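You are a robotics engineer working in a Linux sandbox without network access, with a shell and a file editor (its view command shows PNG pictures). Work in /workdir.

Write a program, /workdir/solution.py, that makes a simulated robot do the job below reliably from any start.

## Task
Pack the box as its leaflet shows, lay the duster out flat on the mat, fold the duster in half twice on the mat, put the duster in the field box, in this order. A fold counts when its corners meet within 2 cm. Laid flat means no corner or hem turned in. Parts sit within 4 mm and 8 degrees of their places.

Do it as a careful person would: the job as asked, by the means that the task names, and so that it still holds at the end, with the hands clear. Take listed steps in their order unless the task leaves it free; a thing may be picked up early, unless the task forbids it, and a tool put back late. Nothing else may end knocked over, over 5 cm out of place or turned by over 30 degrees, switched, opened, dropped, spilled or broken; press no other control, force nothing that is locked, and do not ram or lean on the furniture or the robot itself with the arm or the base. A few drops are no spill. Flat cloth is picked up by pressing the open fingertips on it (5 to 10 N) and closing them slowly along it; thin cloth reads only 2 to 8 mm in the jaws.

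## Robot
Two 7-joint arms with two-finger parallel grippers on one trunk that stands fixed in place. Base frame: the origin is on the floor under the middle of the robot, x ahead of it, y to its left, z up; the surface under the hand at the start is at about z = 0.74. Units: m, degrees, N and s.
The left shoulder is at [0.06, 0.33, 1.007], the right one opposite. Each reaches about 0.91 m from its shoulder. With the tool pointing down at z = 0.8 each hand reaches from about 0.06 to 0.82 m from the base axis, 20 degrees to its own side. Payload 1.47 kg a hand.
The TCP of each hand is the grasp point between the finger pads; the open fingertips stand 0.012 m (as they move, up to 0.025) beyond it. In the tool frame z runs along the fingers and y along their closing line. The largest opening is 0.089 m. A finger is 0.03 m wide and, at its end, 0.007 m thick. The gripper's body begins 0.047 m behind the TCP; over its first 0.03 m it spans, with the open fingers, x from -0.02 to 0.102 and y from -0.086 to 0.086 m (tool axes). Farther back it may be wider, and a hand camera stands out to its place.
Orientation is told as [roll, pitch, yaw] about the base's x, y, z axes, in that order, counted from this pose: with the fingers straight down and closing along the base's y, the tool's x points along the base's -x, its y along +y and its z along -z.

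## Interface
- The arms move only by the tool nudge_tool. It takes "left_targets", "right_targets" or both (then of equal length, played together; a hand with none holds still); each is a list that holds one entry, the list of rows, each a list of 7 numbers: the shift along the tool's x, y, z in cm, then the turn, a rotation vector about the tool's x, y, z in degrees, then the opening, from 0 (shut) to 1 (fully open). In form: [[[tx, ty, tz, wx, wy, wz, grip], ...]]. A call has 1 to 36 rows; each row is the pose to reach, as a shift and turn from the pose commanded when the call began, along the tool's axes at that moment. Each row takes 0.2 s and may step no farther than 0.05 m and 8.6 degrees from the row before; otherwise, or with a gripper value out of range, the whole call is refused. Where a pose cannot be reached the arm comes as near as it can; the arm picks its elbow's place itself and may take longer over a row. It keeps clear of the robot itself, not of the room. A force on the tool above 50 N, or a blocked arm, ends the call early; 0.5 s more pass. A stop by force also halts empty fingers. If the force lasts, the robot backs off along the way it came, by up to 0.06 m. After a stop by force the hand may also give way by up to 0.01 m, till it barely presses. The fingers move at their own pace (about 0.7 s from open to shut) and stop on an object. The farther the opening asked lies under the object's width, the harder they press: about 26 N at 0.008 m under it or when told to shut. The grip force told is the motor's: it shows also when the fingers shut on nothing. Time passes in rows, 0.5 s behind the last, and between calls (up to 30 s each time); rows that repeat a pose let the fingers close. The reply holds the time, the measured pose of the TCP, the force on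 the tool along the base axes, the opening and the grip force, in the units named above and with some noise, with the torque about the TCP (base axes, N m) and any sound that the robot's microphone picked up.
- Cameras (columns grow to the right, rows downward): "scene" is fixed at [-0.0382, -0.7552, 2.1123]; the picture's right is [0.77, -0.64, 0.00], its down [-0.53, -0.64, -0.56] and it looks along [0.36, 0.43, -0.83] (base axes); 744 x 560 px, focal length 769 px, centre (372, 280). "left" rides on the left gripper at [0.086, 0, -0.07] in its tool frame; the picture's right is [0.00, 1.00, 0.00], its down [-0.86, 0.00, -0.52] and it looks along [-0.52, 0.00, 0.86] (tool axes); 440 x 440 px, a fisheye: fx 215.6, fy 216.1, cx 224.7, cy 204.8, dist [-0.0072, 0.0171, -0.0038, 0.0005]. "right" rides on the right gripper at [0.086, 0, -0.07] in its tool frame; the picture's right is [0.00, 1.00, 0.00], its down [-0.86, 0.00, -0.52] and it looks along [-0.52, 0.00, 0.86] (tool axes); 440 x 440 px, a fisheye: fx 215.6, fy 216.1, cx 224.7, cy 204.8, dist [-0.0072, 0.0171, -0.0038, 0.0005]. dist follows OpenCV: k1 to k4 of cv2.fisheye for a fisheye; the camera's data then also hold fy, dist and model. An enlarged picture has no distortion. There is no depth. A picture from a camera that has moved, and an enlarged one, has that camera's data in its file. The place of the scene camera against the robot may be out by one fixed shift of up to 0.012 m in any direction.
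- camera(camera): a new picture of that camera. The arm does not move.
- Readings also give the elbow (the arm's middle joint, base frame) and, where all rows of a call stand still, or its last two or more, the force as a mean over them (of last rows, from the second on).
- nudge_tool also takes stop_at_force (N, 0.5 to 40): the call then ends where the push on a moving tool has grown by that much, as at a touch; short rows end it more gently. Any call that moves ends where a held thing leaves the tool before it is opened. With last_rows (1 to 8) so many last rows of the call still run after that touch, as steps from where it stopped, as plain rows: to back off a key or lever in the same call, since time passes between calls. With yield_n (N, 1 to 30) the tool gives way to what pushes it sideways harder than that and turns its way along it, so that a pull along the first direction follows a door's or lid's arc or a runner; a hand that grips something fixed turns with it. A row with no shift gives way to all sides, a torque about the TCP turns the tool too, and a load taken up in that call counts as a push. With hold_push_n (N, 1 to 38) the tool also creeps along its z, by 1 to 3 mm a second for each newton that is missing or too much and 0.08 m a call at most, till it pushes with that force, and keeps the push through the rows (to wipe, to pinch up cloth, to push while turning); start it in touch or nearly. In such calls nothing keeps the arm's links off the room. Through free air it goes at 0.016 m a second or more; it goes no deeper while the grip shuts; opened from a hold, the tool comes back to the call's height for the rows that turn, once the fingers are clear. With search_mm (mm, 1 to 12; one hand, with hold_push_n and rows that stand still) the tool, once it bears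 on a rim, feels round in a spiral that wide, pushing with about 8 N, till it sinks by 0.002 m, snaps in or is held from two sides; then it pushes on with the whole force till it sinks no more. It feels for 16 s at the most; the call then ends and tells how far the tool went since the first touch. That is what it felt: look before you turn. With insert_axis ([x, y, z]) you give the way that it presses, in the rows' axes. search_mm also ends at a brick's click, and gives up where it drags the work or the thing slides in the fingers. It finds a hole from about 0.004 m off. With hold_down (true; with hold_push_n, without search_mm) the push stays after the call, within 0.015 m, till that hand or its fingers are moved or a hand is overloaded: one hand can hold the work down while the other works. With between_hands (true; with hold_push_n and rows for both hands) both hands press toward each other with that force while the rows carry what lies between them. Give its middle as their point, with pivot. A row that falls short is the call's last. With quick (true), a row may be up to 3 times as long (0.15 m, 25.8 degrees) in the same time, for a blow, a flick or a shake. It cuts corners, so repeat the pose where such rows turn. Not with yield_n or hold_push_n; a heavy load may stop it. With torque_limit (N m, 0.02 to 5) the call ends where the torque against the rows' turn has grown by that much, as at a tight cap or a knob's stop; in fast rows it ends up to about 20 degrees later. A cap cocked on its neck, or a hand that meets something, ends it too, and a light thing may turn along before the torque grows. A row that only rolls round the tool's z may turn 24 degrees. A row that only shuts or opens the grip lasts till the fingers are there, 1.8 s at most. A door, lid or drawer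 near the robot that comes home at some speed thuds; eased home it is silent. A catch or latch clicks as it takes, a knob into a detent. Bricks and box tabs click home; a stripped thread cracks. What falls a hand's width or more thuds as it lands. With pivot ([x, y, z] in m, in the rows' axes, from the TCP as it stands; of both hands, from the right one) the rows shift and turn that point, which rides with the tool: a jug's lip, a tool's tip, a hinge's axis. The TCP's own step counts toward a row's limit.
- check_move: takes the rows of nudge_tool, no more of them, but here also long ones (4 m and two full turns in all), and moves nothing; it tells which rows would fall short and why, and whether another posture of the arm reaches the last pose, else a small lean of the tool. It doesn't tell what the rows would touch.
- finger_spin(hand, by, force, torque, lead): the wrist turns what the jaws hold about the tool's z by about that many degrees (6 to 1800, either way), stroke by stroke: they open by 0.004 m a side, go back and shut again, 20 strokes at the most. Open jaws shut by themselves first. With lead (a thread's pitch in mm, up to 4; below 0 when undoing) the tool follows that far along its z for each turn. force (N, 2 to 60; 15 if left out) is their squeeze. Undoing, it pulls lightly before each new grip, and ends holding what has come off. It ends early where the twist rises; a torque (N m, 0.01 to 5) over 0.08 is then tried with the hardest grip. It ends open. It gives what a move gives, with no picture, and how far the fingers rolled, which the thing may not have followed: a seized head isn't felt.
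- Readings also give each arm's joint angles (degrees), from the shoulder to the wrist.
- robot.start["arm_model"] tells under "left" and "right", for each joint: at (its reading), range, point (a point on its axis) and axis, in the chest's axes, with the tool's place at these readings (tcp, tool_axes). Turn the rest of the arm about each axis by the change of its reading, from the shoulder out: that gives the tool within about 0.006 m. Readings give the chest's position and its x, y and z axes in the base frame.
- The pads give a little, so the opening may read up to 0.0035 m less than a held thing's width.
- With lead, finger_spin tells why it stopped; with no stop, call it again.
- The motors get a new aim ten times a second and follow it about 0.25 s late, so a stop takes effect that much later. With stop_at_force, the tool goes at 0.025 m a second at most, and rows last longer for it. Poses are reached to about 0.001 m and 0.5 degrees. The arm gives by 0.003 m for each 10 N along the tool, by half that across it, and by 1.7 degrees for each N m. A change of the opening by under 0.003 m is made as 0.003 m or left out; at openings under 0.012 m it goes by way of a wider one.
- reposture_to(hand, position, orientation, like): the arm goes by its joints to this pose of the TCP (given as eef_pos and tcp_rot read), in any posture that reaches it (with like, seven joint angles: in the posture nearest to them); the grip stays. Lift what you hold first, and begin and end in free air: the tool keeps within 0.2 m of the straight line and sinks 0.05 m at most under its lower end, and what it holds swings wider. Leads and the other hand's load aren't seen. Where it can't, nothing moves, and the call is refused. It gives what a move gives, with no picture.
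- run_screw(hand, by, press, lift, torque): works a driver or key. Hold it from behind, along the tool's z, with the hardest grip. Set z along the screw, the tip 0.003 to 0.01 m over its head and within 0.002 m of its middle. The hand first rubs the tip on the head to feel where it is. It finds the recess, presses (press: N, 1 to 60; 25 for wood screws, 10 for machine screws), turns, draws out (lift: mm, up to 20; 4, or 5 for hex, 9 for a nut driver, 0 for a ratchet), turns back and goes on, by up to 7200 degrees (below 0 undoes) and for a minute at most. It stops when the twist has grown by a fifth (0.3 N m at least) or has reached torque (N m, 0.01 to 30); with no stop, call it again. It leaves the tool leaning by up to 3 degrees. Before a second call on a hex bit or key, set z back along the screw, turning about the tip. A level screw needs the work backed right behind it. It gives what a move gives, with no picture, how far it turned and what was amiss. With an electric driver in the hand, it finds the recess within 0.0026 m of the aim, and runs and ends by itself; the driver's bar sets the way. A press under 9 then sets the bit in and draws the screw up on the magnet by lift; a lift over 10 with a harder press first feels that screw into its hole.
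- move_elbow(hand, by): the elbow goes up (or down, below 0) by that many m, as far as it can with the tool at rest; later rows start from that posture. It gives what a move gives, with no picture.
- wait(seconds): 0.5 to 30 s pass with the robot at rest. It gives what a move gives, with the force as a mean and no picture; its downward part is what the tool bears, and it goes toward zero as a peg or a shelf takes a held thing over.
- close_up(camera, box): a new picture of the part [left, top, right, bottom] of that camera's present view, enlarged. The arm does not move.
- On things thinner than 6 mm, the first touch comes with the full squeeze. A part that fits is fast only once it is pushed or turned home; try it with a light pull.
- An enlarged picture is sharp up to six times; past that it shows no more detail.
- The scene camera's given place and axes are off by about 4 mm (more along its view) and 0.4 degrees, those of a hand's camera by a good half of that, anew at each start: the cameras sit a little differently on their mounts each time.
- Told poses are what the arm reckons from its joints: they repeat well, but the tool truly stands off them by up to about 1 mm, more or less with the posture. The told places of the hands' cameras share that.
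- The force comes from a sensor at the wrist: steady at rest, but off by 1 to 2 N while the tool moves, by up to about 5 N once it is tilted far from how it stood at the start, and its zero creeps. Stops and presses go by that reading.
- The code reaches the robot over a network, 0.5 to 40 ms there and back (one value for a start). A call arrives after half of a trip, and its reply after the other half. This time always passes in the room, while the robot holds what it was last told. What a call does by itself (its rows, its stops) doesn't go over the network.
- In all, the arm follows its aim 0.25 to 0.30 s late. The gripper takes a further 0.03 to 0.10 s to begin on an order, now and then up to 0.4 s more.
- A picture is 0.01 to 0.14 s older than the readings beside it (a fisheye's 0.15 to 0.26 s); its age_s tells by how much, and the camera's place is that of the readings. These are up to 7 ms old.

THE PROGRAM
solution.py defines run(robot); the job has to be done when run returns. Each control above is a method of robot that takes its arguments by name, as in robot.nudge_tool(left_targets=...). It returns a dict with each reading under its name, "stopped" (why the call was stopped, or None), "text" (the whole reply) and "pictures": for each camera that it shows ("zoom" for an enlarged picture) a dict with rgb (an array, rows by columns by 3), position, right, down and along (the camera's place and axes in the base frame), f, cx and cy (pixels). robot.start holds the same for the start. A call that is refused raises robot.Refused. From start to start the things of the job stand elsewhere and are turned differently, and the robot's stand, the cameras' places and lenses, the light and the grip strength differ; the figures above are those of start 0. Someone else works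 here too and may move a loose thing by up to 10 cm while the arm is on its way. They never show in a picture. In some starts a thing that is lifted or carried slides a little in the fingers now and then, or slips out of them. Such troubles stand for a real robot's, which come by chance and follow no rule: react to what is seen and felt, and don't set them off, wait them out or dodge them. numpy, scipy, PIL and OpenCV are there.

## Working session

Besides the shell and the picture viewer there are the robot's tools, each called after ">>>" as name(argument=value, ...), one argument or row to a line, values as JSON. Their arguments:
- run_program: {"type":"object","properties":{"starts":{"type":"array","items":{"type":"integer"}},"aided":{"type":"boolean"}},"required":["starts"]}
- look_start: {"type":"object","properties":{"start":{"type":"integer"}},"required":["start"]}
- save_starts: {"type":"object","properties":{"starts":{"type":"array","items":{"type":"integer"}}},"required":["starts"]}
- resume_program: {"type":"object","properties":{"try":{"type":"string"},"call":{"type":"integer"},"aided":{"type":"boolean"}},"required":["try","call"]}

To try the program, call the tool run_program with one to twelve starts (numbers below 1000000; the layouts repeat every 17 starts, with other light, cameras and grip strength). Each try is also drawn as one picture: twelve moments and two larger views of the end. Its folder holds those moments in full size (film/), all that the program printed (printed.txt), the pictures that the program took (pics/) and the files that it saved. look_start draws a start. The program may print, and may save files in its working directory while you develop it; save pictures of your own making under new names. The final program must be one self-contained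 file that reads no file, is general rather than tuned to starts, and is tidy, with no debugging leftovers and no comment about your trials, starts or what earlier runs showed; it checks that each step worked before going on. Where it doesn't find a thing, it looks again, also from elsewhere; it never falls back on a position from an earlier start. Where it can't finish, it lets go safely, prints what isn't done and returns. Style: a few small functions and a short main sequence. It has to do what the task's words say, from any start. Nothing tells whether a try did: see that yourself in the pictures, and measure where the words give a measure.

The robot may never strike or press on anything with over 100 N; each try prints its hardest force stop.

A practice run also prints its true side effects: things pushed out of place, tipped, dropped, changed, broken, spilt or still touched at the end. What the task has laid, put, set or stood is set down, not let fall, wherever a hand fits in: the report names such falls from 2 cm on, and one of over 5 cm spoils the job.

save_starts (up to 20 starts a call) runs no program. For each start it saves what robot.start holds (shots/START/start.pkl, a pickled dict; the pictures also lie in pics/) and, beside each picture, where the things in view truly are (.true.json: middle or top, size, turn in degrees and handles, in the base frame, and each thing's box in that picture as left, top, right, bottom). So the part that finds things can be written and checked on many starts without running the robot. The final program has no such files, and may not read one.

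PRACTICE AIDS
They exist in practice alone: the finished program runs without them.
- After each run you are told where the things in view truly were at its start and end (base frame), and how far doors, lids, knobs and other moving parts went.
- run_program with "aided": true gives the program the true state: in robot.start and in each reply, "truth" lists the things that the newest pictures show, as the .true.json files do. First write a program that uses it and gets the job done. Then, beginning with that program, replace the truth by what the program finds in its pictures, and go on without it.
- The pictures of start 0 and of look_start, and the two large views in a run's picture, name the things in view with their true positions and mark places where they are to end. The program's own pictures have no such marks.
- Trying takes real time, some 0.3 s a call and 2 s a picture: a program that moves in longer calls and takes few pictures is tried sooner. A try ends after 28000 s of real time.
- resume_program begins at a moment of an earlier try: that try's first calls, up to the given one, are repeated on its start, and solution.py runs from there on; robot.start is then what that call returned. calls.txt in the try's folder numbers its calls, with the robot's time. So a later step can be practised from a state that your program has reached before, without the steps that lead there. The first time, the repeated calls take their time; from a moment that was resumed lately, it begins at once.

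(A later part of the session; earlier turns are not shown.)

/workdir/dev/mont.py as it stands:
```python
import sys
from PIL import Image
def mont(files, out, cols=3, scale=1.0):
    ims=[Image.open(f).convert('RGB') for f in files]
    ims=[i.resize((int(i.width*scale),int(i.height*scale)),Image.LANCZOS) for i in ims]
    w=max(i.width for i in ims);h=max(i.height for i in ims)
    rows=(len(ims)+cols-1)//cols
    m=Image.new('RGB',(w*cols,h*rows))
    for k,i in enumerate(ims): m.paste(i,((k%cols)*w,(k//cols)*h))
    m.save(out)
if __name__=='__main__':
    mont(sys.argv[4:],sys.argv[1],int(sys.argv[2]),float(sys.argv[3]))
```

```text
truly, at the end (base frame, m): flight pack middle [0.573, -0.399, 0.795], turned -76.0 degrees; flight pack middle [0.629, -0.392, 0.795], turned -90.0 degrees; glue bottle middle [0.649, -0.498, 0.791], turned 60.0 degrees; propeller tube middle [0.657, -0.307, 0.807], turned -171.0 degrees; cell checker middle [0.582, -0.488, 0.778], turned 131.0 degrees; duster middle [0.476, 0.118, 0.755], its own corners [[0.458, 0.271, 0.75], [0.439, 0.098, 0.771], [0.457, -0.038, 0.742], [0.476, -0.043, 0.754]], 25% lying open; mat top [0.482, 0.024, 0.74], turned -90.0 degrees; field box top [0.343, -0.421, 0.746], turned -90.0 degrees; folded teal t-shirt middle [0.376, 0.453, 0.75], turned -91.0 degrees; folded teal t-shirt middle [0.378, 0.461, 0.771], turned -89.0 degrees; laundry tub middle [0.872, 0.104, 0.782], turned -90.0 degrees; teal t-shirt middle [0.881, 0.114, 0.779], its own corners (two of the hem, then the upper outer ends) [[0.8, 0.119, 0.746], [0.876, 0.137, 0.745], [0.897, 0.015, 0.745], [0.82, 0.187, 0.747]], the middle of its top edge [0.973, 0.061, 0.746], 17% lying open
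{'name': 'duster', 'centre': [0.688, 0.021, 0.763], 'corners': [[0.799, -0.068, 0.741], [0.618, 0.113, 0.751], [0.597, 0.017, 0.748], [0.752, -0.104, 0.749]], 'top_z': 0.802, 'own_corners': [[0.624, 0.107, 0.741], [0.597, 0.017, 0.748], [0.799, -0.068, 0.741], [0.64, 0.078, 0.784]], 'lies_open': 0.18}
corner 0 [0.624 0.107 0.741] left yaw 36.656108415966884 lean [ 0. -0.]
[11s sim 3.5] above: l [0.6326, 0.0948, 0.8046] F [-0.1, 0.0, -0.1] w 0.0444 gf 0.1 
[25s sim 4.3] low: l [0.6341, 0.0955, 0.7714] F [0.0, -0.3, 2.1] w 0.0444 gf 0.2 
[41s sim 5.5] press: l [0.6343, 0.095, 0.7698] F [-0.5, 0.1, 4.5] w 0.0448 gf 1.1 
[110s sim 12.8] shut: l [0.6356, 0.0942, 0.7706] F [1.2, 0.0, 5.9] w 0.008 gf 3.2 
[168s sim 18.3] up: l [0.4707, -0.0961, 1.2653] F [-0.5, 0.2, -0.2] w 0.0036 gf 22.9 || r [0.4503, -0.4198, 1.1205] F [-0.4, -0.3, 0.1] w 0.0888 gf 0.0 
   truth [[0.47, -0.11, 1.228], [0.461, -0.168, 1.068], [0.453, -0.138, 0.829], [0.489, -0.181, 0.914]] open 0.09 top 1.266
   truth [[0.47, -0.11, 1.228], [0.462, -0.168, 1.068], [0.455, -0.134, 0.829], [0.491, -0.179, 0.914]] open 0.09 top 1.266
[213s sim 22.6] laid: l [0.4699, 0.2732, 0.7903] F [-0.5, -0.3, 0.4] w 0.0036 gf 22.4 
   truth [[0.458, 0.271, 0.75], [0.439, 0.098, 0.771], [0.457, -0.038, 0.742], [0.476, -0.043, 0.754]] open 0.25 top 0.79

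start 6: the program ran to its end; ended at 26 s after 15 calls; force stops 0; side effects: pit cloth is still touched; picture: runs/005_start6/film.png
truly, at the start (base frame, m): flight pack middle [0.563, -0.31, 0.795], turned 49.0 degrees; flight pack middle [0.556, -0.393, 0.795], turned 65.0 degrees; glue bottle middle [0.686, -0.542, 0.791], turned -160.0 degrees; propeller tube middle [0.649, -0.461, 0.807], turned 117.0 degrees; cell checker middle [0.677, -0.316, 0.778], turned -128.0 degrees; duster middle [0.652, 0.01, 0.763], its own corners [[0.598, 0.089, 0.741], [0.559, 0.022, 0.747], [0.758, -0.084, 0.763], [0.623, 0.066, 0.781]], 18% lying open; mat top [0.482, 0.024, 0.74], turned -90.0 degrees; field box top [0.343, -0.421, 0.746], turned -90.0 degrees; charging chart middle [0.243, -0.764, 0.873], turned 0.0 degrees; field box middle [0.375, -0.421, 0.763], turned -90.0 degrees
truly, at the end (base frame, m): flight pack middle [0.563, -0.31, 0.795], turned 49.0 degrees; flight pack middle [0.556, -0.393, 0.795], turned 65.0 degrees; glue bottle middle [0.686, -0.542, 0.791], turned -160.0 degrees; propeller tube middle [0.649, -0.461, 0.807], turned 117.0 degrees; cell checker middle [0.677, -0.316, 0.778], turned -128.0 degrees; duster middle [0.493, 0.118, 0.758], its own corners [[0.475, 0.25, 0.741], [0.429, 0.113, 0.741], [0.557, -0.02, 0.741], [0.473, 0.1, 0.741]], 27% lying open; mat top [0.482, 0.024, 0.74], turned -90.0 degrees; field box top [0.343, -0.421, 0.746], turned -90.0 degrees; folded teal t-shirt middle [0.376, 0.453, 0.75], turned -91.0 degrees; folded teal t-shirt middle [0.378, 0.461, 0.771], turned -89.0 degrees; laundry tub middle [0.872, 0.104, 0.782], turned -90.0 degrees; teal t-shirt middle [0.881, 0.114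, 0.779], its own corners (two of the hem, then the upper outer ends) [[0.8, 0.119, 0.746], [0.876, 0.137, 0.745], [0.897, 0.015, 0.745], [0.82, 0.187, 0.747]], the middle of its top edge [0.973, 0.061, 0.746], 17% lying open
{'name': 'duster', 'centre': [0.652, 0.01, 0.763], 'corners': [[0.758, -0.084, 0.763], [0.599, 0.115, 0.773], [0.556, 0.074, 0.746], [0.717, -0.115, 0.748]], 'top_z': 0.808, 'own_corners': [[0.598, 0.089, 0.741], [0.559, 0.022, 0.747], [0.758, -0.084, 0.763], [0.623, 0.066, 0.781]], 'lies_open': 0.18}
corner 0 [0.598 0.089 0.741] left yaw 34.3543366550397 lean [ 0. -0.]
[13s sim 4.1] above: l [0.6064, 0.077, 0.805] F [0.1, 0.0, 0.3] w 0.0448 gf 0.1 
[28s sim 5.1] low: l [0.607, 0.0762, 0.771] F [0.0, -0.6, 1.9] w 0.0448 gf 0.0 
[40s sim 6.2] press: l [0.6071, 0.0762, 0.7694] F [-0.5, -0.6, 5.1] w 0.0448 gf 0.6 
[134s sim 14.0] shut: l [0.6081, 0.0765, 0.7704] F [1.2, -0.5, 5.9] w 0.0043 gf 4.4 
[188s sim 19.4] up: l [0.4705, -0.0979, 1.2654] F [0.0, -0.2, 0.1] w 0.0019 gf 27.5 || r [0.451, -0.4196, 1.1208] F [-0.6, -0.1, 0.4] w 0.0888 gf 0.1 
   truth [[0.483, -0.092, 1.17], [0.405, -0.084, 0.976], [0.564, -0.097, 0.818], [0.488, -0.048, 0.934]] open 0.1 top 1.25
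   truth [[0.483, -0.092, 1.17], [0.408, -0.083, 0.976], [0.565, -0.094, 0.819], [0.492, -0.048, 0.935]] open 0.1 top 1.25
[229s sim 23.7] laid: l [0.4697, 0.2732, 0.7889] F [0.1, -0.7, 0.5] w 0.0019 gf 27.7 
   truth [[0.475, 0.25, 0.741], [0.429, 0.113, 0.741], [0.557, -0.02, 0.741], [0.473, 0.1, 0.741]] open 0.27 top 0.804

start 7: the program ran to its end; ended at 35 s after 17 calls; force stops 0; side effects: pit cloth is still touched; picture: runs/005_start7/film.png
truly, at the start (base frame, m): flight pack middle [0.472, -0.585, 0.795], turned -90.0 degrees; flight pack middle [0.597, -0.318, 0.795], turned 163.0 degrees; glue bottle middle [0.671, -0.346, 0.791], turned 14.0 degrees; propeller tube middle [0.554, -0.459, 0.807], turned 107.0 degrees; cell checker middle [0.664, -0.404, 0.778], turned 81.0 degrees; duster middle [0.58, 0.056, 0.76], its own corners [[0.527, 0.15, 0.741], [0.481, 0.082, 0.748], [0.683, -0.082, 0.741], [0.572, 0.126, 0.747]], 20% lying open; mat top [0.482, 0.024, 0.74], turned -90.0 degrees; field box top [0.343, -0.421, 0.746], turned -90.0 degrees; charging chart middle [0.243, -0.764, 0.873], turned 0.0 degrees; field box middle [0.375, -0.421, 0.763], turned -90.0 degrees
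truly, at the end (base frame, m): flight pack middle [0.472, -0.585, 0.795], turned -90.0 degrees; flight pack middle [0.597, -0.318, 0.795], turned 163.0 degrees; glue bottle middle [0.671, -0.346, 0.791], turned 14.0 degrees; propeller tube middle [0.554, -0.459, 0.807], turned 107.0 degrees; cell checker middle [0.664, -0.404, 0.778], turned 81.0 degrees; duster middle [0.481, 0.004, 0.75], its own corners [[0.487, 0.203, 0.741], [0.488, -0.003, 0.741], [0.461, -0.232, 0.76], [0.488, -0.061, 0.741]], 42% lying open; mat top [0.482, 0.024, 0.74], turned -90.0 degrees; field box top [0.343, -0.421, 0.746], turned -90.0 degrees; field box middle [0.375, -0.421, 0.763], turned -90.0 degrees; field box leaflet middle [0.859, -0.324, 0.873], turned -84.0 degrees
{'name': 'duster', 'centre': [0.58, 0.056, 0.76], 'corners': [[0.669, 0.091, 0.741], [0.515, 0.167, 0.757], [0.481, 0.082, 0.748], [0.683, -0.082, 0.741]], 'top_z': 0.809, 'own_corners': [[0.527, 0.15, 0.741], [0.481, 0.082, 0.748], [0.683, -0.082, 0.741], [0.572, 0.126, 0.747]], 'lies_open': 0.2}
corner 2 [ 0.683 -0.082  0.741] right yaw 216.73680664361004 lean [0. 0.]
[17s sim 10.2] above: r [0.6743, -0.0698, 0.8057] F [-0.1, 0.1, 0.1] w 0.0439 gf 0.0 
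[27s sim 11.8] low: r [0.6742, -0.0695, 0.7715] F [-0.1, -0.1, 0.0] w 0.0439 gf 0.1 
[36s sim 13.0] press: r [0.6748, -0.0692, 0.7659] F [-1.5, -0.9, 5.2] w 0.0445 gf 0.7 
[71s sim 16.4] shut: r [0.6758, -0.0685, 0.7669] F [-1.5, -0.3, 7.0] w 0.0017 gf 27.9 
   NOTE ['the left wrist leant on something, up to 15 N']
[197s sim 28.4] up: r [0.47, 0.1441, 1.2697] F [-0.2, -0.3, -0.5] w 0.0017 gf 27.7 || l [0.4511, 0.4175, 1.1217] F [-0.3, 0.0, -0.2] w 0.0887 gf 0.0 
   truth [[0.494, 0.203, 0.741], [0.523, 0.095, 0.85], [0.472, 0.149, 1.239], [0.444, 0.126, 0.97]] open 0.12 top 1.25
   truth [[0.495, 0.203, 0.741], [0.523, 0.093, 0.85], [0.471, 0.149, 1.239], [0.443, 0.124, 0.971]] open 0.12 top 1.25
   NOTE ['the left wrist leant on something, up to 8 N']
[225s sim 32.8] laid: r [0.4695, -0.2261, 0.7895] F [-0.4, 0.3, 0.4] w 0.0017 gf 27.3 
   truth [[0.487, 0.203, 0.741], [0.488, -0.003, 0.741], [0.461, -0.232, 0.76], [0.488, -0.061, 0.741]] open 0.42 top 0.781

start 9: the program ran to its end; ended at 38 s after 17 calls; force stops 0; side effects: pit cloth is still touched; picture: runs/005_start9/film.png
truly, at the start (base frame, m): flight pack middle [0.635, -0.551, 0.795], turned 59.0 degrees; flight pack middle [0.504, -0.59, 0.795], turned -6.0 degrees; glue bottle middle [0.565, -0.504, 0.791], turned -115.0 degrees; propeller tube middle [0.555, -0.348, 0.807], turned 18.0 degrees; cell checker middle [0.601, -0.406, 0.778], turned 90.0 degrees; duster middle [0.575, 0.004, 0.76], its own corners [[0.536, 0.104, 0.741], [0.478, 0.043, 0.741], [0.647, -0.127, 0.741], [0.701, 0.019, 0.741]], 22% lying open; mat top [0.482, 0.024, 0.74], turned -90.0 degrees; field box top [0.343, -0.421, 0.746], turned -90.0 degrees; charging chart middle [0.243, -0.764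, 0.873], turned 0.0 degrees; field box middle [0.375, -0.421, 0.763], turned -90.0 degrees
truly, at the end (base frame, m): flight pack middle [0.635, -0.551, 0.795], turned 59.0 degrees; flight pack middle [0.504, -0.59, 0.795], turned -6.0 degrees; glue bottle middle [0.565, -0.504, 0.791], turned -115.0 degrees; propeller tube middle [0.555, -0.348, 0.807], turned 18.0 degrees; cell checker middle [0.601, -0.406, 0.778], turned 90.0 degrees; duster middle [0.453, -0.046, 0.75], its own corners [[0.435, 0.185, 0.747], [0.432, 0.061, 0.741], [0.469, -0.224, 0.762], [0.467, -0.098, 0.741]], 39% lying open; mat top [0.482, 0.024, 0.74], turned -90.0 degrees; field box top [0.343, -0.421, 0.746], turned -90.0 degrees; field box middle [0.375, -0.421, 0.763], turned -90.0 degrees; field box leaflet middle [0.848, -0.335, 0.873], turned -97.0 degrees
{'name': 'duster', 'centre': [0.575, 0.004, 0.76], 'corners': [[0.701, 0.019, 0.741], [0.501, 0.105, 0.765], [0.477, 0.033, 0.75], [0.62, -0.14, 0.741]], 'top_z': 0.803, 'own_corners': [[0.536, 0.104, 0.741], [0.478, 0.043, 0.741], [0.647, -0.127, 0.741], [0.701, 0.019, 0.741]], 'lies_open': 0.22}
corner 2 [ 0.647 -0.127  0.741] right yaw 208.79400131100573 lean [0. 0.]
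[17s sim 10.0] above: r [0.6394, -0.1145, 0.805] F [-0.3, 0.4, 0.2] w 0.0443 gf 0.0 
[22s sim 10.9] low: r [0.6396, -0.1135, 0.7701] F [0.3, 0.2, 0.4] w 0.0443 gf 0.1 
[30s sim 12.1] press: r [0.6406, -0.1132, 0.7657] F [-1.9, -0.8, 5.8] w 0.0448 gf 0.7 
[108s sim 20.1] shut: r [0.6404, -0.1119, 0.7687] F [-0.6, 1.6, 6.0] w 0.0081 gf 10.7 
   NOTE ['the left wrist leant on something, up to 26 N']
[187s sim 31.8] up: r [0.4701, 0.1443, 1.2703] F [0.2, -0.1, -0.2] w 0.0024 gf 27.7 || l [0.4508, 0.4162, 1.1219] F [0.4, -0.2, 0.1] w 0.0888 gf 0.0 
   truth [[0.456, 0.217, 0.798], [0.447, 0.14, 0.867], [0.479, 0.153, 1.247], [0.456, 0.142, 1.028]] open 0.09 top 1.259
   truth [[0.455, 0.218, 0.798], [0.447, 0.141, 0.867], [0.479, 0.153, 1.247], [0.456, 0.14, 1.028]] open 0.09 top 1.258
   NOTE ['the left wrist leant on something, up to 20 N']
[215s sim 36.3] laid: r [0.4684, -0.2234, 0.7887] F [0.0, 0.1, -0.1] w 0.0024 gf 28.1 
   truth [[0.435, 0.185, 0.747], [0.432, 0.061, 0.741], [0.469, -0.224, 0.762], [0.467, -0.098, 0.741]] open 0.39 top 0.783

start 11: the program ran to its end; ended at 20 s after 15 calls; force stops 0; side effects: pit cloth is still touched; picture: runs/005_start11/film.png
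truly, at the start (base frame, m): flight pack middle [0.565, -0.413, 0.795], turned 140.0 degrees; flight pack middle [0.63, -0.5, 0.795], turned -115.0 degrees; glue bottle middle [0.603, -0.306, 0.791], turned 177.0 degrees; propeller tube middle [0.642, -0.443, 0.807], turned 72.0 degrees; cell checker middle [0.551, -0.535, 0.778], turned -132.0 degrees; duster middle [0.612, 0.044, 0.761], its own corners [[0.545, 0.13, 0.741], [0.513, 0.06, 0.741], [0.718, -0.068, 0.751], [0.62, 0.104, 0.741]], 19% lying open; mat top [0.482, 0.024, 0.74], turned -90.0 degrees; field box top [0.343, -0.421, 0.746], turned -90.0 degrees; charging chart middle [0.243, -0.764, 0.873], turned 0.0 degrees; field box middle [0.375, -0.421, 0.763], turned -90.0 degrees
truly, at the end (base frame, m): flight pack middle [0.565, -0.413, 0.795], turned 140.0 degrees; flight pack middle [0.63, -0.5, 0.795], turned -115.0 degrees; glue bottle middle [0.603, -0.306, 0.791], turned 177.0 degrees; propeller tube middle [0.642, -0.443, 0.807], turned 72.0 degrees; cell checker middle [0.551, -0.535, 0.778], turned -132.0 degrees; duster middle [0.462, 0.137, 0.753], its own corners [[0.452, 0.291, 0.751], [0.457, 0.186, 0.741], [0.424, -0.026, 0.748], [0.534, 0.012, 0.756]], 35% lying open; mat top [0.482, 0.024, 0.74], turned -90.0 degrees; field box top [0.343, -0.421, 0.746], turned -90.0 degrees; folded teal t-shirt middle [0.376, 0.453, 0.75], turned -91.0 degrees; folded teal t-shirt middle [0.378, 0.461, 0.771], turned -89.0 degrees; laundry tub middle [0.872, 0.104, 0.782], turned -90.0 degrees; teal t-shirt middle [0.881, 0.114, 0.779], its own corners (two of the hem, then the upper outer ends) [[0.8, 0.119, 0.746], [0.876, 0.137, 0.745], [0.897, 0.015, 0.745], [0.82, 0.187, 0.747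]], the middle of its top edge [0.973, 0.061, 0.746], 17% lying open
{'name': 'duster', 'centre': [0.612, 0.044, 0.761], 'corners': [[0.683, 0.094, 0.75], [0.532, 0.141, 0.758], [0.513, 0.06, 0.741], [0.718, -0.068, 0.751]], 'top_z': 0.805, 'own_corners': [[0.545, 0.13, 0.741], [0.513, 0.06, 0.741], [0.718, -0.068, 0.751], [0.62, 0.104, 0.741]], 'lies_open': 0.19}
corner 0 [0.545 0.13  0.741] left yaw 37.92107839538775 lean [ 0. -0.]
[11s sim 4.4] above: l [0.5541, 0.1183, 0.8047] F [0.2, 0.1, -0.6] w 0.0448 gf 0.1 
[21s sim 5.2] low: l [0.5545, 0.1177, 0.7703] F [0.2, 0.1, 1.5] w 0.0448 gf 0.0 
[30s sim 6.4] press: l [0.5548, 0.1175, 0.7689] F [-0.1, -0.1, 4.2] w 0.0448 gf 0.9 
[64s sim 8.7] shut: l [0.5564, 0.1157, 0.7731] F [1.2, -2.1, 6.8] w 0.008 gf 26.6 
[121s sim 14.1] up: l [0.4735, -0.0946, 1.2655] F [0.3, 0.4, 0.2] w 0.0048 gf 17.5 || r [0.4509, -0.4206, 1.1209] F [-0.2, 0.5, 0.4] w 0.0888 gf 0.1 
   truth [[0.471, -0.101, 1.214], [0.495, -0.082, 1.098], [0.412, -0.17, 0.865], [0.541, -0.157, 0.932]] open 0.09 top 1.267
   truth [[0.471, -0.101, 1.214], [0.496, -0.081, 1.098], [0.413, -0.168, 0.864], [0.539, -0.155, 0.932]] open 0.09 top 1.267
[167s sim 18.5] laid: l [0.4697, 0.2739, 0.7904] F [0.0, -0.6, 0.3] w 0.0044 gf 17.5 
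   truth [[0.452, 0.291, 0.751], [0.457, 0.186, 0.741], [0.424, -0.026, 0.748], [0.534, 0.012, 0.756]] open 0.35 top 0.791

start 13: the program ran to its end; ended at 19 s after 15 calls; force stops 0; side effects: pit cloth is still touched; picture: runs/005_start13/film.png
truly, at the start (base frame, m): flight pack middle [0.55, -0.445, 0.795], turned -122.0 degrees; flight pack middle [0.637, -0.526, 0.795], turned -45.0 degrees; glue bottle middle [0.576, -0.573, 0.791], turned 91.0 degrees; propeller tube middle [0.627, -0.343, 0.807], turned 84.0 degrees; cell checker middle [0.632, -0.464, 0.778], turned -45.0 degrees; duster middle [0.625, 0.031, 0.759], its own corners [[0.564, 0.107, 0.741], [0.533, 0.048, 0.741], [0.745, -0.055, 0.741], [0.608, 0.099, 0.741]], 20% lying open; mat top [0.482, 0.024, 0.74], turned -90.0 degrees; field box top [0.344, -0.421, 0.746], turned -90.0 degrees; field box middle [0.375, -0.421, 0.763], turned -90.0 degrees
truly, at the end (base frame, m): flight pack middle [0.55, -0.445, 0.795], turned -122.0 degrees; flight pack middle [0.637, -0.526, 0.795], turned -45.0 degrees; glue bottle middle [0.576, -0.573, 0.791], turned 91.0 degrees; propeller tube middle [0.627, -0.343, 0.807], turned 84.0 degrees; cell checker middle [0.632, -0.464, 0.778], turned -45.0 degrees; duster middle [0.473, 0.134, 0.756], its own corners [[0.459, 0.284, 0.741], [0.455, 0.152, 0.741], [0.467, -0.026, 0.741], [0.548, 0.093, 0.741]], 30% lying open; mat top [0.482, 0.024, 0.74], turned -90.0 degrees; field box top [0.344, -0.421, 0.746], turned -90.0 degrees; folded teal t-shirt middle [0.376, 0.453, 0.75], turned -91.0 degrees; folded teal t-shirt middle [0.378, 0.461, 0.771], turned -89.0 degrees; laundry tub middle [0.872, 0.104,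 0.782], turned -90.0 degrees; teal t-shirt middle [0.881, 0.114, 0.779], its own corners (two of the hem, then the upper outer ends) [[0.8, 0.119, 0.746], [0.876, 0.137, 0.745], [0.897, 0.016, 0.745], [0.82, 0.187, 0.747]], the middle of its top edge [0.973, 0.062, 0.746], 17% lying open
{'name': 'duster', 'centre': [0.625, 0.031, 0.759], 'corners': [[0.706, 0.095, 0.753], [0.543, 0.116, 0.762], [0.533, 0.022, 0.743], [0.745, -0.055, 0.741]], 'top_z': 0.8, 'own_corners': [[0.564, 0.107, 0.741], [0.533, 0.048, 0.741], [0.745, -0.055, 0.741], [0.608, 0.099, 0.741]], 'lies_open': 0.2}
corner 0 [0.564 0.107 0.741] left yaw 38.751628334961794 lean [ 0. -0.]
[10s sim 3.0] above: l [0.5736, 0.0948, 0.8055] F [0.2, 0.0, 0.2] w 0.0439 gf 0.1 
[21s sim 3.8] low: l [0.5734, 0.0961, 0.7707] F [0.5, 0.2, 1.3] w 0.0444 gf 0.3 
[37s sim 4.9] press: l [0.5736, 0.0957, 0.7692] F [-0.8, 0.6, 4.8] w 0.0444 gf 0.2 
[71s sim 7.9] shut: l [0.5752, 0.0953, 0.7724] F [0.8, 0.1, 6.6] w 0.0076 gf 22.1 
[134s sim 13.3] up: l [0.4727, -0.0973, 1.2649] F [0.1, -0.2, -0.6] w 0.0048 gf 24.8 || r [0.45, -0.4199, 1.1198] F [-1.3, 0.4, -1.9] w 0.0888 gf 0.1 
   truth [[0.464, -0.069, 1.202], [0.454, -0.078, 1.064], [0.462, -0.178, 0.852], [0.559, -0.086, 0.946]] open 0.1 top 1.255
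   truth [[0.464, -0.069, 1.202], [0.455, -0.078, 1.064], [0.462, -0.178, 0.852], [0.559, -0.085, 0.946]] open 0.1 top 1.255
[182s sim 17.5] laid: l [0.471, 0.2726, 0.7901] F [0.2, -0.5, 0.2] w 0.0044 gf 25.3 
   truth [[0.459, 0.284, 0.741], [0.455, 0.152, 0.741], [0.467, -0.026, 0.741], [0.548, 0.093, 0.741]] open 0.3 top 0.787

start 14: the program ran to its end; ended at 38 s after 17 calls; force stops 0; side effects: pit cloth is still touched; picture: runs/005_start14/film.png
truly, at the start (base frame, m): flight pack middle [0.612, -0.393, 0.795], turned 9.0 degrees; flight pack middle [0.591, -0.238, 0.795], turned 98.0 degrees; glue bottle middle [0.561, -0.406, 0.791], turned 103.0 degrees; propeller tube middle [0.614, -0.47, 0.807], turned 176.0 degrees; cell checker middle [0.616, -0.285, 0.778], turned -98.0 degrees; duster middle [0.607, 0.072, 0.762], its own corners [[0.548, 0.163, 0.741], [0.511, 0.102, 0.744], [0.703, -0.046, 0.742], [0.595, 0.109, 0.802]], 21% lying open; mat top [0.482, 0.074, 0.74], turned -90.0 degrees; field box top [0.343, -0.371, 0.746], turned -90.0 degrees; charging chart middle [0.243, -0.714, 0.873], turned 0.0 degrees; field box middle [0.375, -0.371, 0.763], turned -90.0 degrees
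truly, at the end (base frame, m): flight pack middle [0.612, -0.393, 0.795], turned 9.0 degrees; flight pack middle [0.591, -0.238, 0.795], turned 98.0 degrees; glue bottle middle [0.561, -0.406, 0.791], turned 103.0 degrees; propeller tube middle [0.614, -0.47, 0.807], turned 176.0 degrees; cell checker middle [0.616, -0.285, 0.778], turned -98.0 degrees; duster middle [0.491, -0.037, 0.757], its own corners [[0.523, 0.17, 0.741], [0.531, 0.019, 0.742], [0.475, -0.223, 0.764], [0.545, -0.039, 0.768]], 30% lying open; mat top [0.482, 0.074, 0.74], turned -90.0 degrees; field box top [0.343, -0.372, 0.746], turned -90.0 degrees; field box middle [0.375, -0.372, 0.763], turned -90.0 degrees; field box leaflet middle [0.842, -0.283, 0.873], turned -84.0 degrees
{'name': 'duster', 'centre': [0.607, 0.072, 0.762], 'corners': [[0.705, 0.023, 0.76], [0.537, 0.178, 0.755], [0.509, 0.099, 0.757], [0.674, -0.063, 0.745]], 'top_z': 0.82, 'own_corners': [[0.548, 0.163, 0.741], [0.511, 0.102, 0.744], [0.703, -0.046, 0.742], [0.595, 0.109, 0.802]], 'lies_open': 0.21}
corner 2 [ 0.703 -0.046  0.742] right yaw 219.13039955698528 lean [0. 0.]
[21s sim 11.1] above: r [0.6934, -0.0342, 0.8065] F [0.5, -0.4, -0.1] w 0.0439 gf 0.0 
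[30s sim 11.9] low: r [0.6948, -0.0334, 0.7737] F [0.4, 0.3, 1.7] w 0.0439 gf 0.0 
[40s sim 13.1] press: r [0.6943, -0.0336, 0.7659] F [0.0, -0.1, 5.5] w 0.0444 gf 0.9 
[113s sim 20.2] shut: r [0.6942, -0.0325, 0.7675] F [-0.9, 1.6, 6.3] w 0.0076 gf 2.5 
[204s sim 32.0] up: r [0.47, 0.1428, 1.2701] F [0.4, -0.4, -0.4] w 0.0032 gf 20.2 || l [0.4495, 0.4196, 1.1196] F [1.0, 0.2, -0.3] w 0.0888 gf 0.0 
   truth [[0.525, 0.179, 0.794], [0.522, 0.152, 0.861], [0.48, 0.153, 1.249], [0.504, 0.207, 1.055]] open 0.09 top 1.259
   truth [[0.525, 0.179, 0.794], [0.519, 0.154, 0.86], [0.48, 0.153, 1.249], [0.505, 0.207, 1.055]] open 0.09 top 1.259
[238s sim 36.3] laid: r [0.4732, -0.2235, 0.7889] F [0.3, 2.6, 0.1] w 0.0032 gf 20.1 
   truth [[0.523, 0.17, 0.741], [0.531, 0.019, 0.742], [0.475, -0.223, 0.764], [0.545, -0.039, 0.768]] open 0.3 top 0.788

start 15: the program ran to its end; ended at 20 s after 15 calls; force stops 0; side effects: pit cloth is still touched; picture: runs/005_start15/film.png
truly, at the start (base frame, m): flight pack middle [0.558, -0.376, 0.795], turned 163.0 degrees; flight pack middle [0.67, -0.433, 0.795], turned 2.0 degrees; glue bottle middle [0.695, -0.307, 0.791], turned 88.0 degrees; propeller tube middle [0.64, -0.329, 0.807], turned -62.0 degrees; cell checker middle [0.545, -0.591, 0.778], turned 18.0 degrees; duster middle [0.614, 0.017, 0.761], its own corners [[0.553, 0.107, 0.741], [0.524, 0.035, 0.745], [0.737, -0.085, 0.741], [0.591, 0.059, 0.781]], 18% lying open; mat top [0.482, 0.024, 0.74], turned -90.0 degrees; field box top [0.344, -0.421, 0.746], turned -90.0 degrees; field box middle [0.375, -0.421, 0.763], turned -90.0 degrees
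truly, at the end (base frame, m): flight pack middle [0.558, -0.376, 0.795], turned 163.0 degrees; flight pack middle [0.67, -0.433, 0.795], turned 2.0 degrees; glue bottle middle [0.695, -0.307, 0.791], turned 88.0 degrees; propeller tube middle [0.64, -0.329, 0.807], turned -62.0 degrees; cell checker middle [0.545, -0.591, 0.778], turned 18.0 degrees; duster middle [0.476, 0.126, 0.756], its own corners [[0.46, 0.255, 0.745], [0.446, 0.129, 0.741], [0.475, -0.023, 0.741], [0.551, 0.03, 0.741]], 26% lying open; mat top [0.482, 0.024, 0.74], turned -90.0 degrees; field box top [0.344, -0.421, 0.746], turned -90.0 degrees; folded teal t-shirt middle [0.376, 0.453, 0.75], turned -91.0 degrees; folded teal t-shirt middle [0.378, 0.461, 0.771], turned -89.0 degrees; laundry tub middle [0.872, 0.104, 0.782], turned -90.0 degrees; teal t-shirt middle [0.881, 0.114, 0.779], its own corners (two of the hem, then the upper outer ends) [[0.8, 0.119, 0.746], [0.876, 0.137, 0.745], [0.897, 0.016, 0.745], [0.82, 0.187, 0.747]], the middle of its top edge [0.973, 0.062, 0.746], 17% lying open
{'name': 'duster', 'centre': [0.614, 0.017, 0.761], 'corners': [[0.737, -0.085, 0.741], [0.54, 0.117, 0.76], [0.516, 0.098, 0.759], [0.715, -0.088, 0.745]], 'top_z': 0.815, 'own_corners': [[0.553, 0.107, 0.741], [0.524, 0.035, 0.745], [0.737, -0.085, 0.741], [0.591, 0.059, 0.781]], 'lies_open': 0.18}
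corner 0 [0.553 0.107 0.741] left yaw 34.12854707414513 lean [ 0. -0.]
[7s sim 2.8] above: l [0.5617, 0.0944, 0.8052] F [0.1, -0.3, 0.2] w 0.0441 gf 0.1 
[17s sim 3.6] low: l [0.5618, 0.0944, 0.7711] F [0.2, -0.7, 5.8] w 0.0445 gf 1.3 
[25s sim 4.7] press: l [0.5621, 0.0941, 0.7711] F [-0.7, -0.4, 5.2] w 0.0445 gf 0.3 
[62s sim 8.1] shut: l [0.5622, 0.0941, 0.7712] F [-0.5, -0.2, 5.6] w 0.0043 gf 27.3 
[113s sim 13.5] up: l [0.4711, -0.0956, 1.2668] F [0.0, -0.2, -0.5] w 0.0035 gf 27.6 || r [0.4504, -0.4205, 1.1198] F [-0.6, 0.7, 0.1] w 0.0889 gf 0.0 
   truth [[0.466, -0.098, 1.211], [0.459, -0.086, 1.013], [0.459, -0.086, 0.818], [0.564, -0.09, 0.932]] open 0.1 top 1.254
   truth [[0.466, -0.098, 1.21], [0.461, -0.085, 1.013], [0.462, -0.084, 0.818], [0.563, -0.087, 0.933]] open 0.1 top 1.254
[160s sim 18.1] laid: l [0.4714, 0.2739, 0.7897] F [-0.3, -0.2, 0.3] w 0.0035 gf 28.1 
   truth [[0.46, 0.255, 0.745], [0.446, 0.129, 0.741], [0.475, -0.023, 0.741], [0.551, 0.03, 0.741]] open 0.26 top 0.789

start 16: the program ran to its end; ended at 21 s after 15 calls; force stops 0; side effects: pit cloth is still touched; picture: runs/005_start16/film.png
truly, at the start (base frame, m): flight pack middle [0.552, -0.423, 0.795], turned -77.0 degrees; flight pack middle [0.62, -0.469, 0.795], turned 43.0 degrees; glue bottle middle [0.632, -0.526, 0.791], turned 77.0 degrees; propeller tube middle [0.649, -0.312, 0.807], turned 134.0 degrees; cell checker middle [0.557, -0.355, 0.778], turned -84.0 degrees; duster middle [0.622, 0.074, 0.762], its own corners [[0.565, 0.154, 0.741], [0.529, 0.101, 0.741], [0.732, -0.02, 0.745], [0.603, 0.13, 0.754]], 18% lying open; mat top [0.482, 0.024, 0.74], turned -90.0 degrees; field box top [0.343, -0.421, 0.746], turned -90.0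 degrees; charging chart middle [0.243, -0.764, 0.873], turned 0.0 degrees; field box middle [0.375, -0.421, 0.763], turned -90.0 degrees
truly, at the end (base frame, m): flight pack middle [0.552, -0.423, 0.795], turned -77.0 degrees; flight pack middle [0.62, -0.469, 0.795], turned 43.0 degrees; glue bottle middle [0.632, -0.526, 0.791], turned 77.0 degrees; propeller tube middle [0.649, -0.312, 0.807], turned 134.0 degrees; cell checker middle [0.557, -0.355, 0.778], turned -84.0 degrees; duster middle [0.464, 0.137, 0.754], its own corners [[0.469, 0.283, 0.741], [0.4, 0.173, 0.741], [0.445, -0.067, 0.743], [0.555, 0.098, 0.741]], 29% lying open; mat top [0.482, 0.024, 0.74], turned -90.0 degrees; field box top [0.343, -0.421, 0.746], turned -90.0 degrees; folded teal t-shirt middle [0.376, 0.453, 0.75], turned -91.0 degrees; folded teal t-shirt middle [0.378, 0.461, 0.771], turned -89.0 degrees; laundry tub middle [0.872, 0.104, 0.782], turned -90.0 degrees; teal t-shirt middle [0.881, 0.114, 0.779], its own corners (two of the hem, then the upper outer ends) [[0.8, 0.119, 0.746], [0.876, 0.137, 0.745], [0.897, 0.015, 0.745], [0.82, 0.187, 0.747]], the middle of its top edge [0.973, 0.061, 0.746], 17% lying open
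{'name': 'duster', 'centre': [0.622, 0.074, 0.762], 'corners': [[0.711, 0.125, 0.749], [0.557, 0.173, 0.754], [0.529, 0.088, 0.757], [0.722, -0.03, 0.744]], 'top_z': 0.822, 'own_corners': [[0.565, 0.154, 0.741], [0.529, 0.101, 0.741], [0.732, -0.02, 0.745], [0.603, 0.13, 0.754]], 'lies_open': 0.18}
corner 0 [0.565 0.154 0.741] left yaw 35.46987216740007 lean [ 0. -0.]
[8s sim 4.0] above: l [0.5745, 0.1418, 0.805] F [0.1, 0.1, 0.1] w 0.0448 gf 0.1 
[22s sim 5.3] low: l [0.5735, 0.1422, 0.771] F [-0.3, 0.9, 2.9] w 0.0444 gf 0.4 
[31s sim 6.4] press: l [0.5736, 0.1421, 0.7702] F [0.1, 1.0, 4.7] w 0.0444 gf 1.1 
[63s sim 8.9] shut: l [0.5758, 0.14, 0.7758] F [1.3, -1.1, 7.4] w 0.0077 gf 20.0 
   SHORT {'left': (array([ 0.4718, -0.0989,  1.2627]), array([ 0.47 , -0.096,  1.27 ]), [32.1, 16.2, 20.1, 55.5, -7.2, 86.0, -95.2]), 'right': (array([ 0.4502, -0.4197,  1.1209]), array([ 0.45, -0.42,  1.12]), [-37.8, 1.6, 0.3, 98.8, 40.2, 109.8, 56.4])}
[123s sim 14.5] up: l [0.4718, -0.0989, 1.2627] F [0.0, -0.1, -0.2] w 0.0049 gf 28.0 || r [0.4502, -0.4197, 1.1209] F [-1.4, -0.8, 0.8] w 0.0889 gf 0.1 
   truth [[0.485, -0.1, 1.209], [0.451, -0.105, 1.089], [0.446, -0.188, 0.862], [0.551, -0.163, 0.945]] open 0.08 top 1.264
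   truth [[0.485, -0.1, 1.209], [0.45, -0.104, 1.089], [0.445, -0.182, 0.86], [0.55, -0.16, 0.945]] open 0.08 top 1.264
[171s sim 18.8] laid: l [0.4694, 0.2735, 0.7901] F [-0.3, -0.6, 0.4] w 0.0049 gf 27.4 
   truth [[0.469, 0.283, 0.741], [0.4, 0.173, 0.741], [0.445, -0.067, 0.743], [0.555, 0.098, 0.741]] open 0.29 top 0.791
```

```bash
cd /workdir/runs; python3 /workdir/dev/mont.py /workdir/tmp/b.png 4 0.9 $(for s in 0 1 3 4 6 7 9 11 13 14 15 16; do ls 005_start$s/pics/*zoom.png | tail -1; done); python3 /workdir/dev/mont.py /workdir/tmp/a.png 4 0.9 $(for s in 1 3 7 9 14 15; do ls 005_start$s/pics/*.png | grep -v 000_ | head -2; done);  python3 /workdir/dev/mont.py /workdir/tmp/c.png 4 0.9 $(for s in 0 1 3 4 6 7 9 11 13 14 15 16; do ls 005_start$s/pics/*zoom.png | head -1; done)
```

```text
(no output)
```

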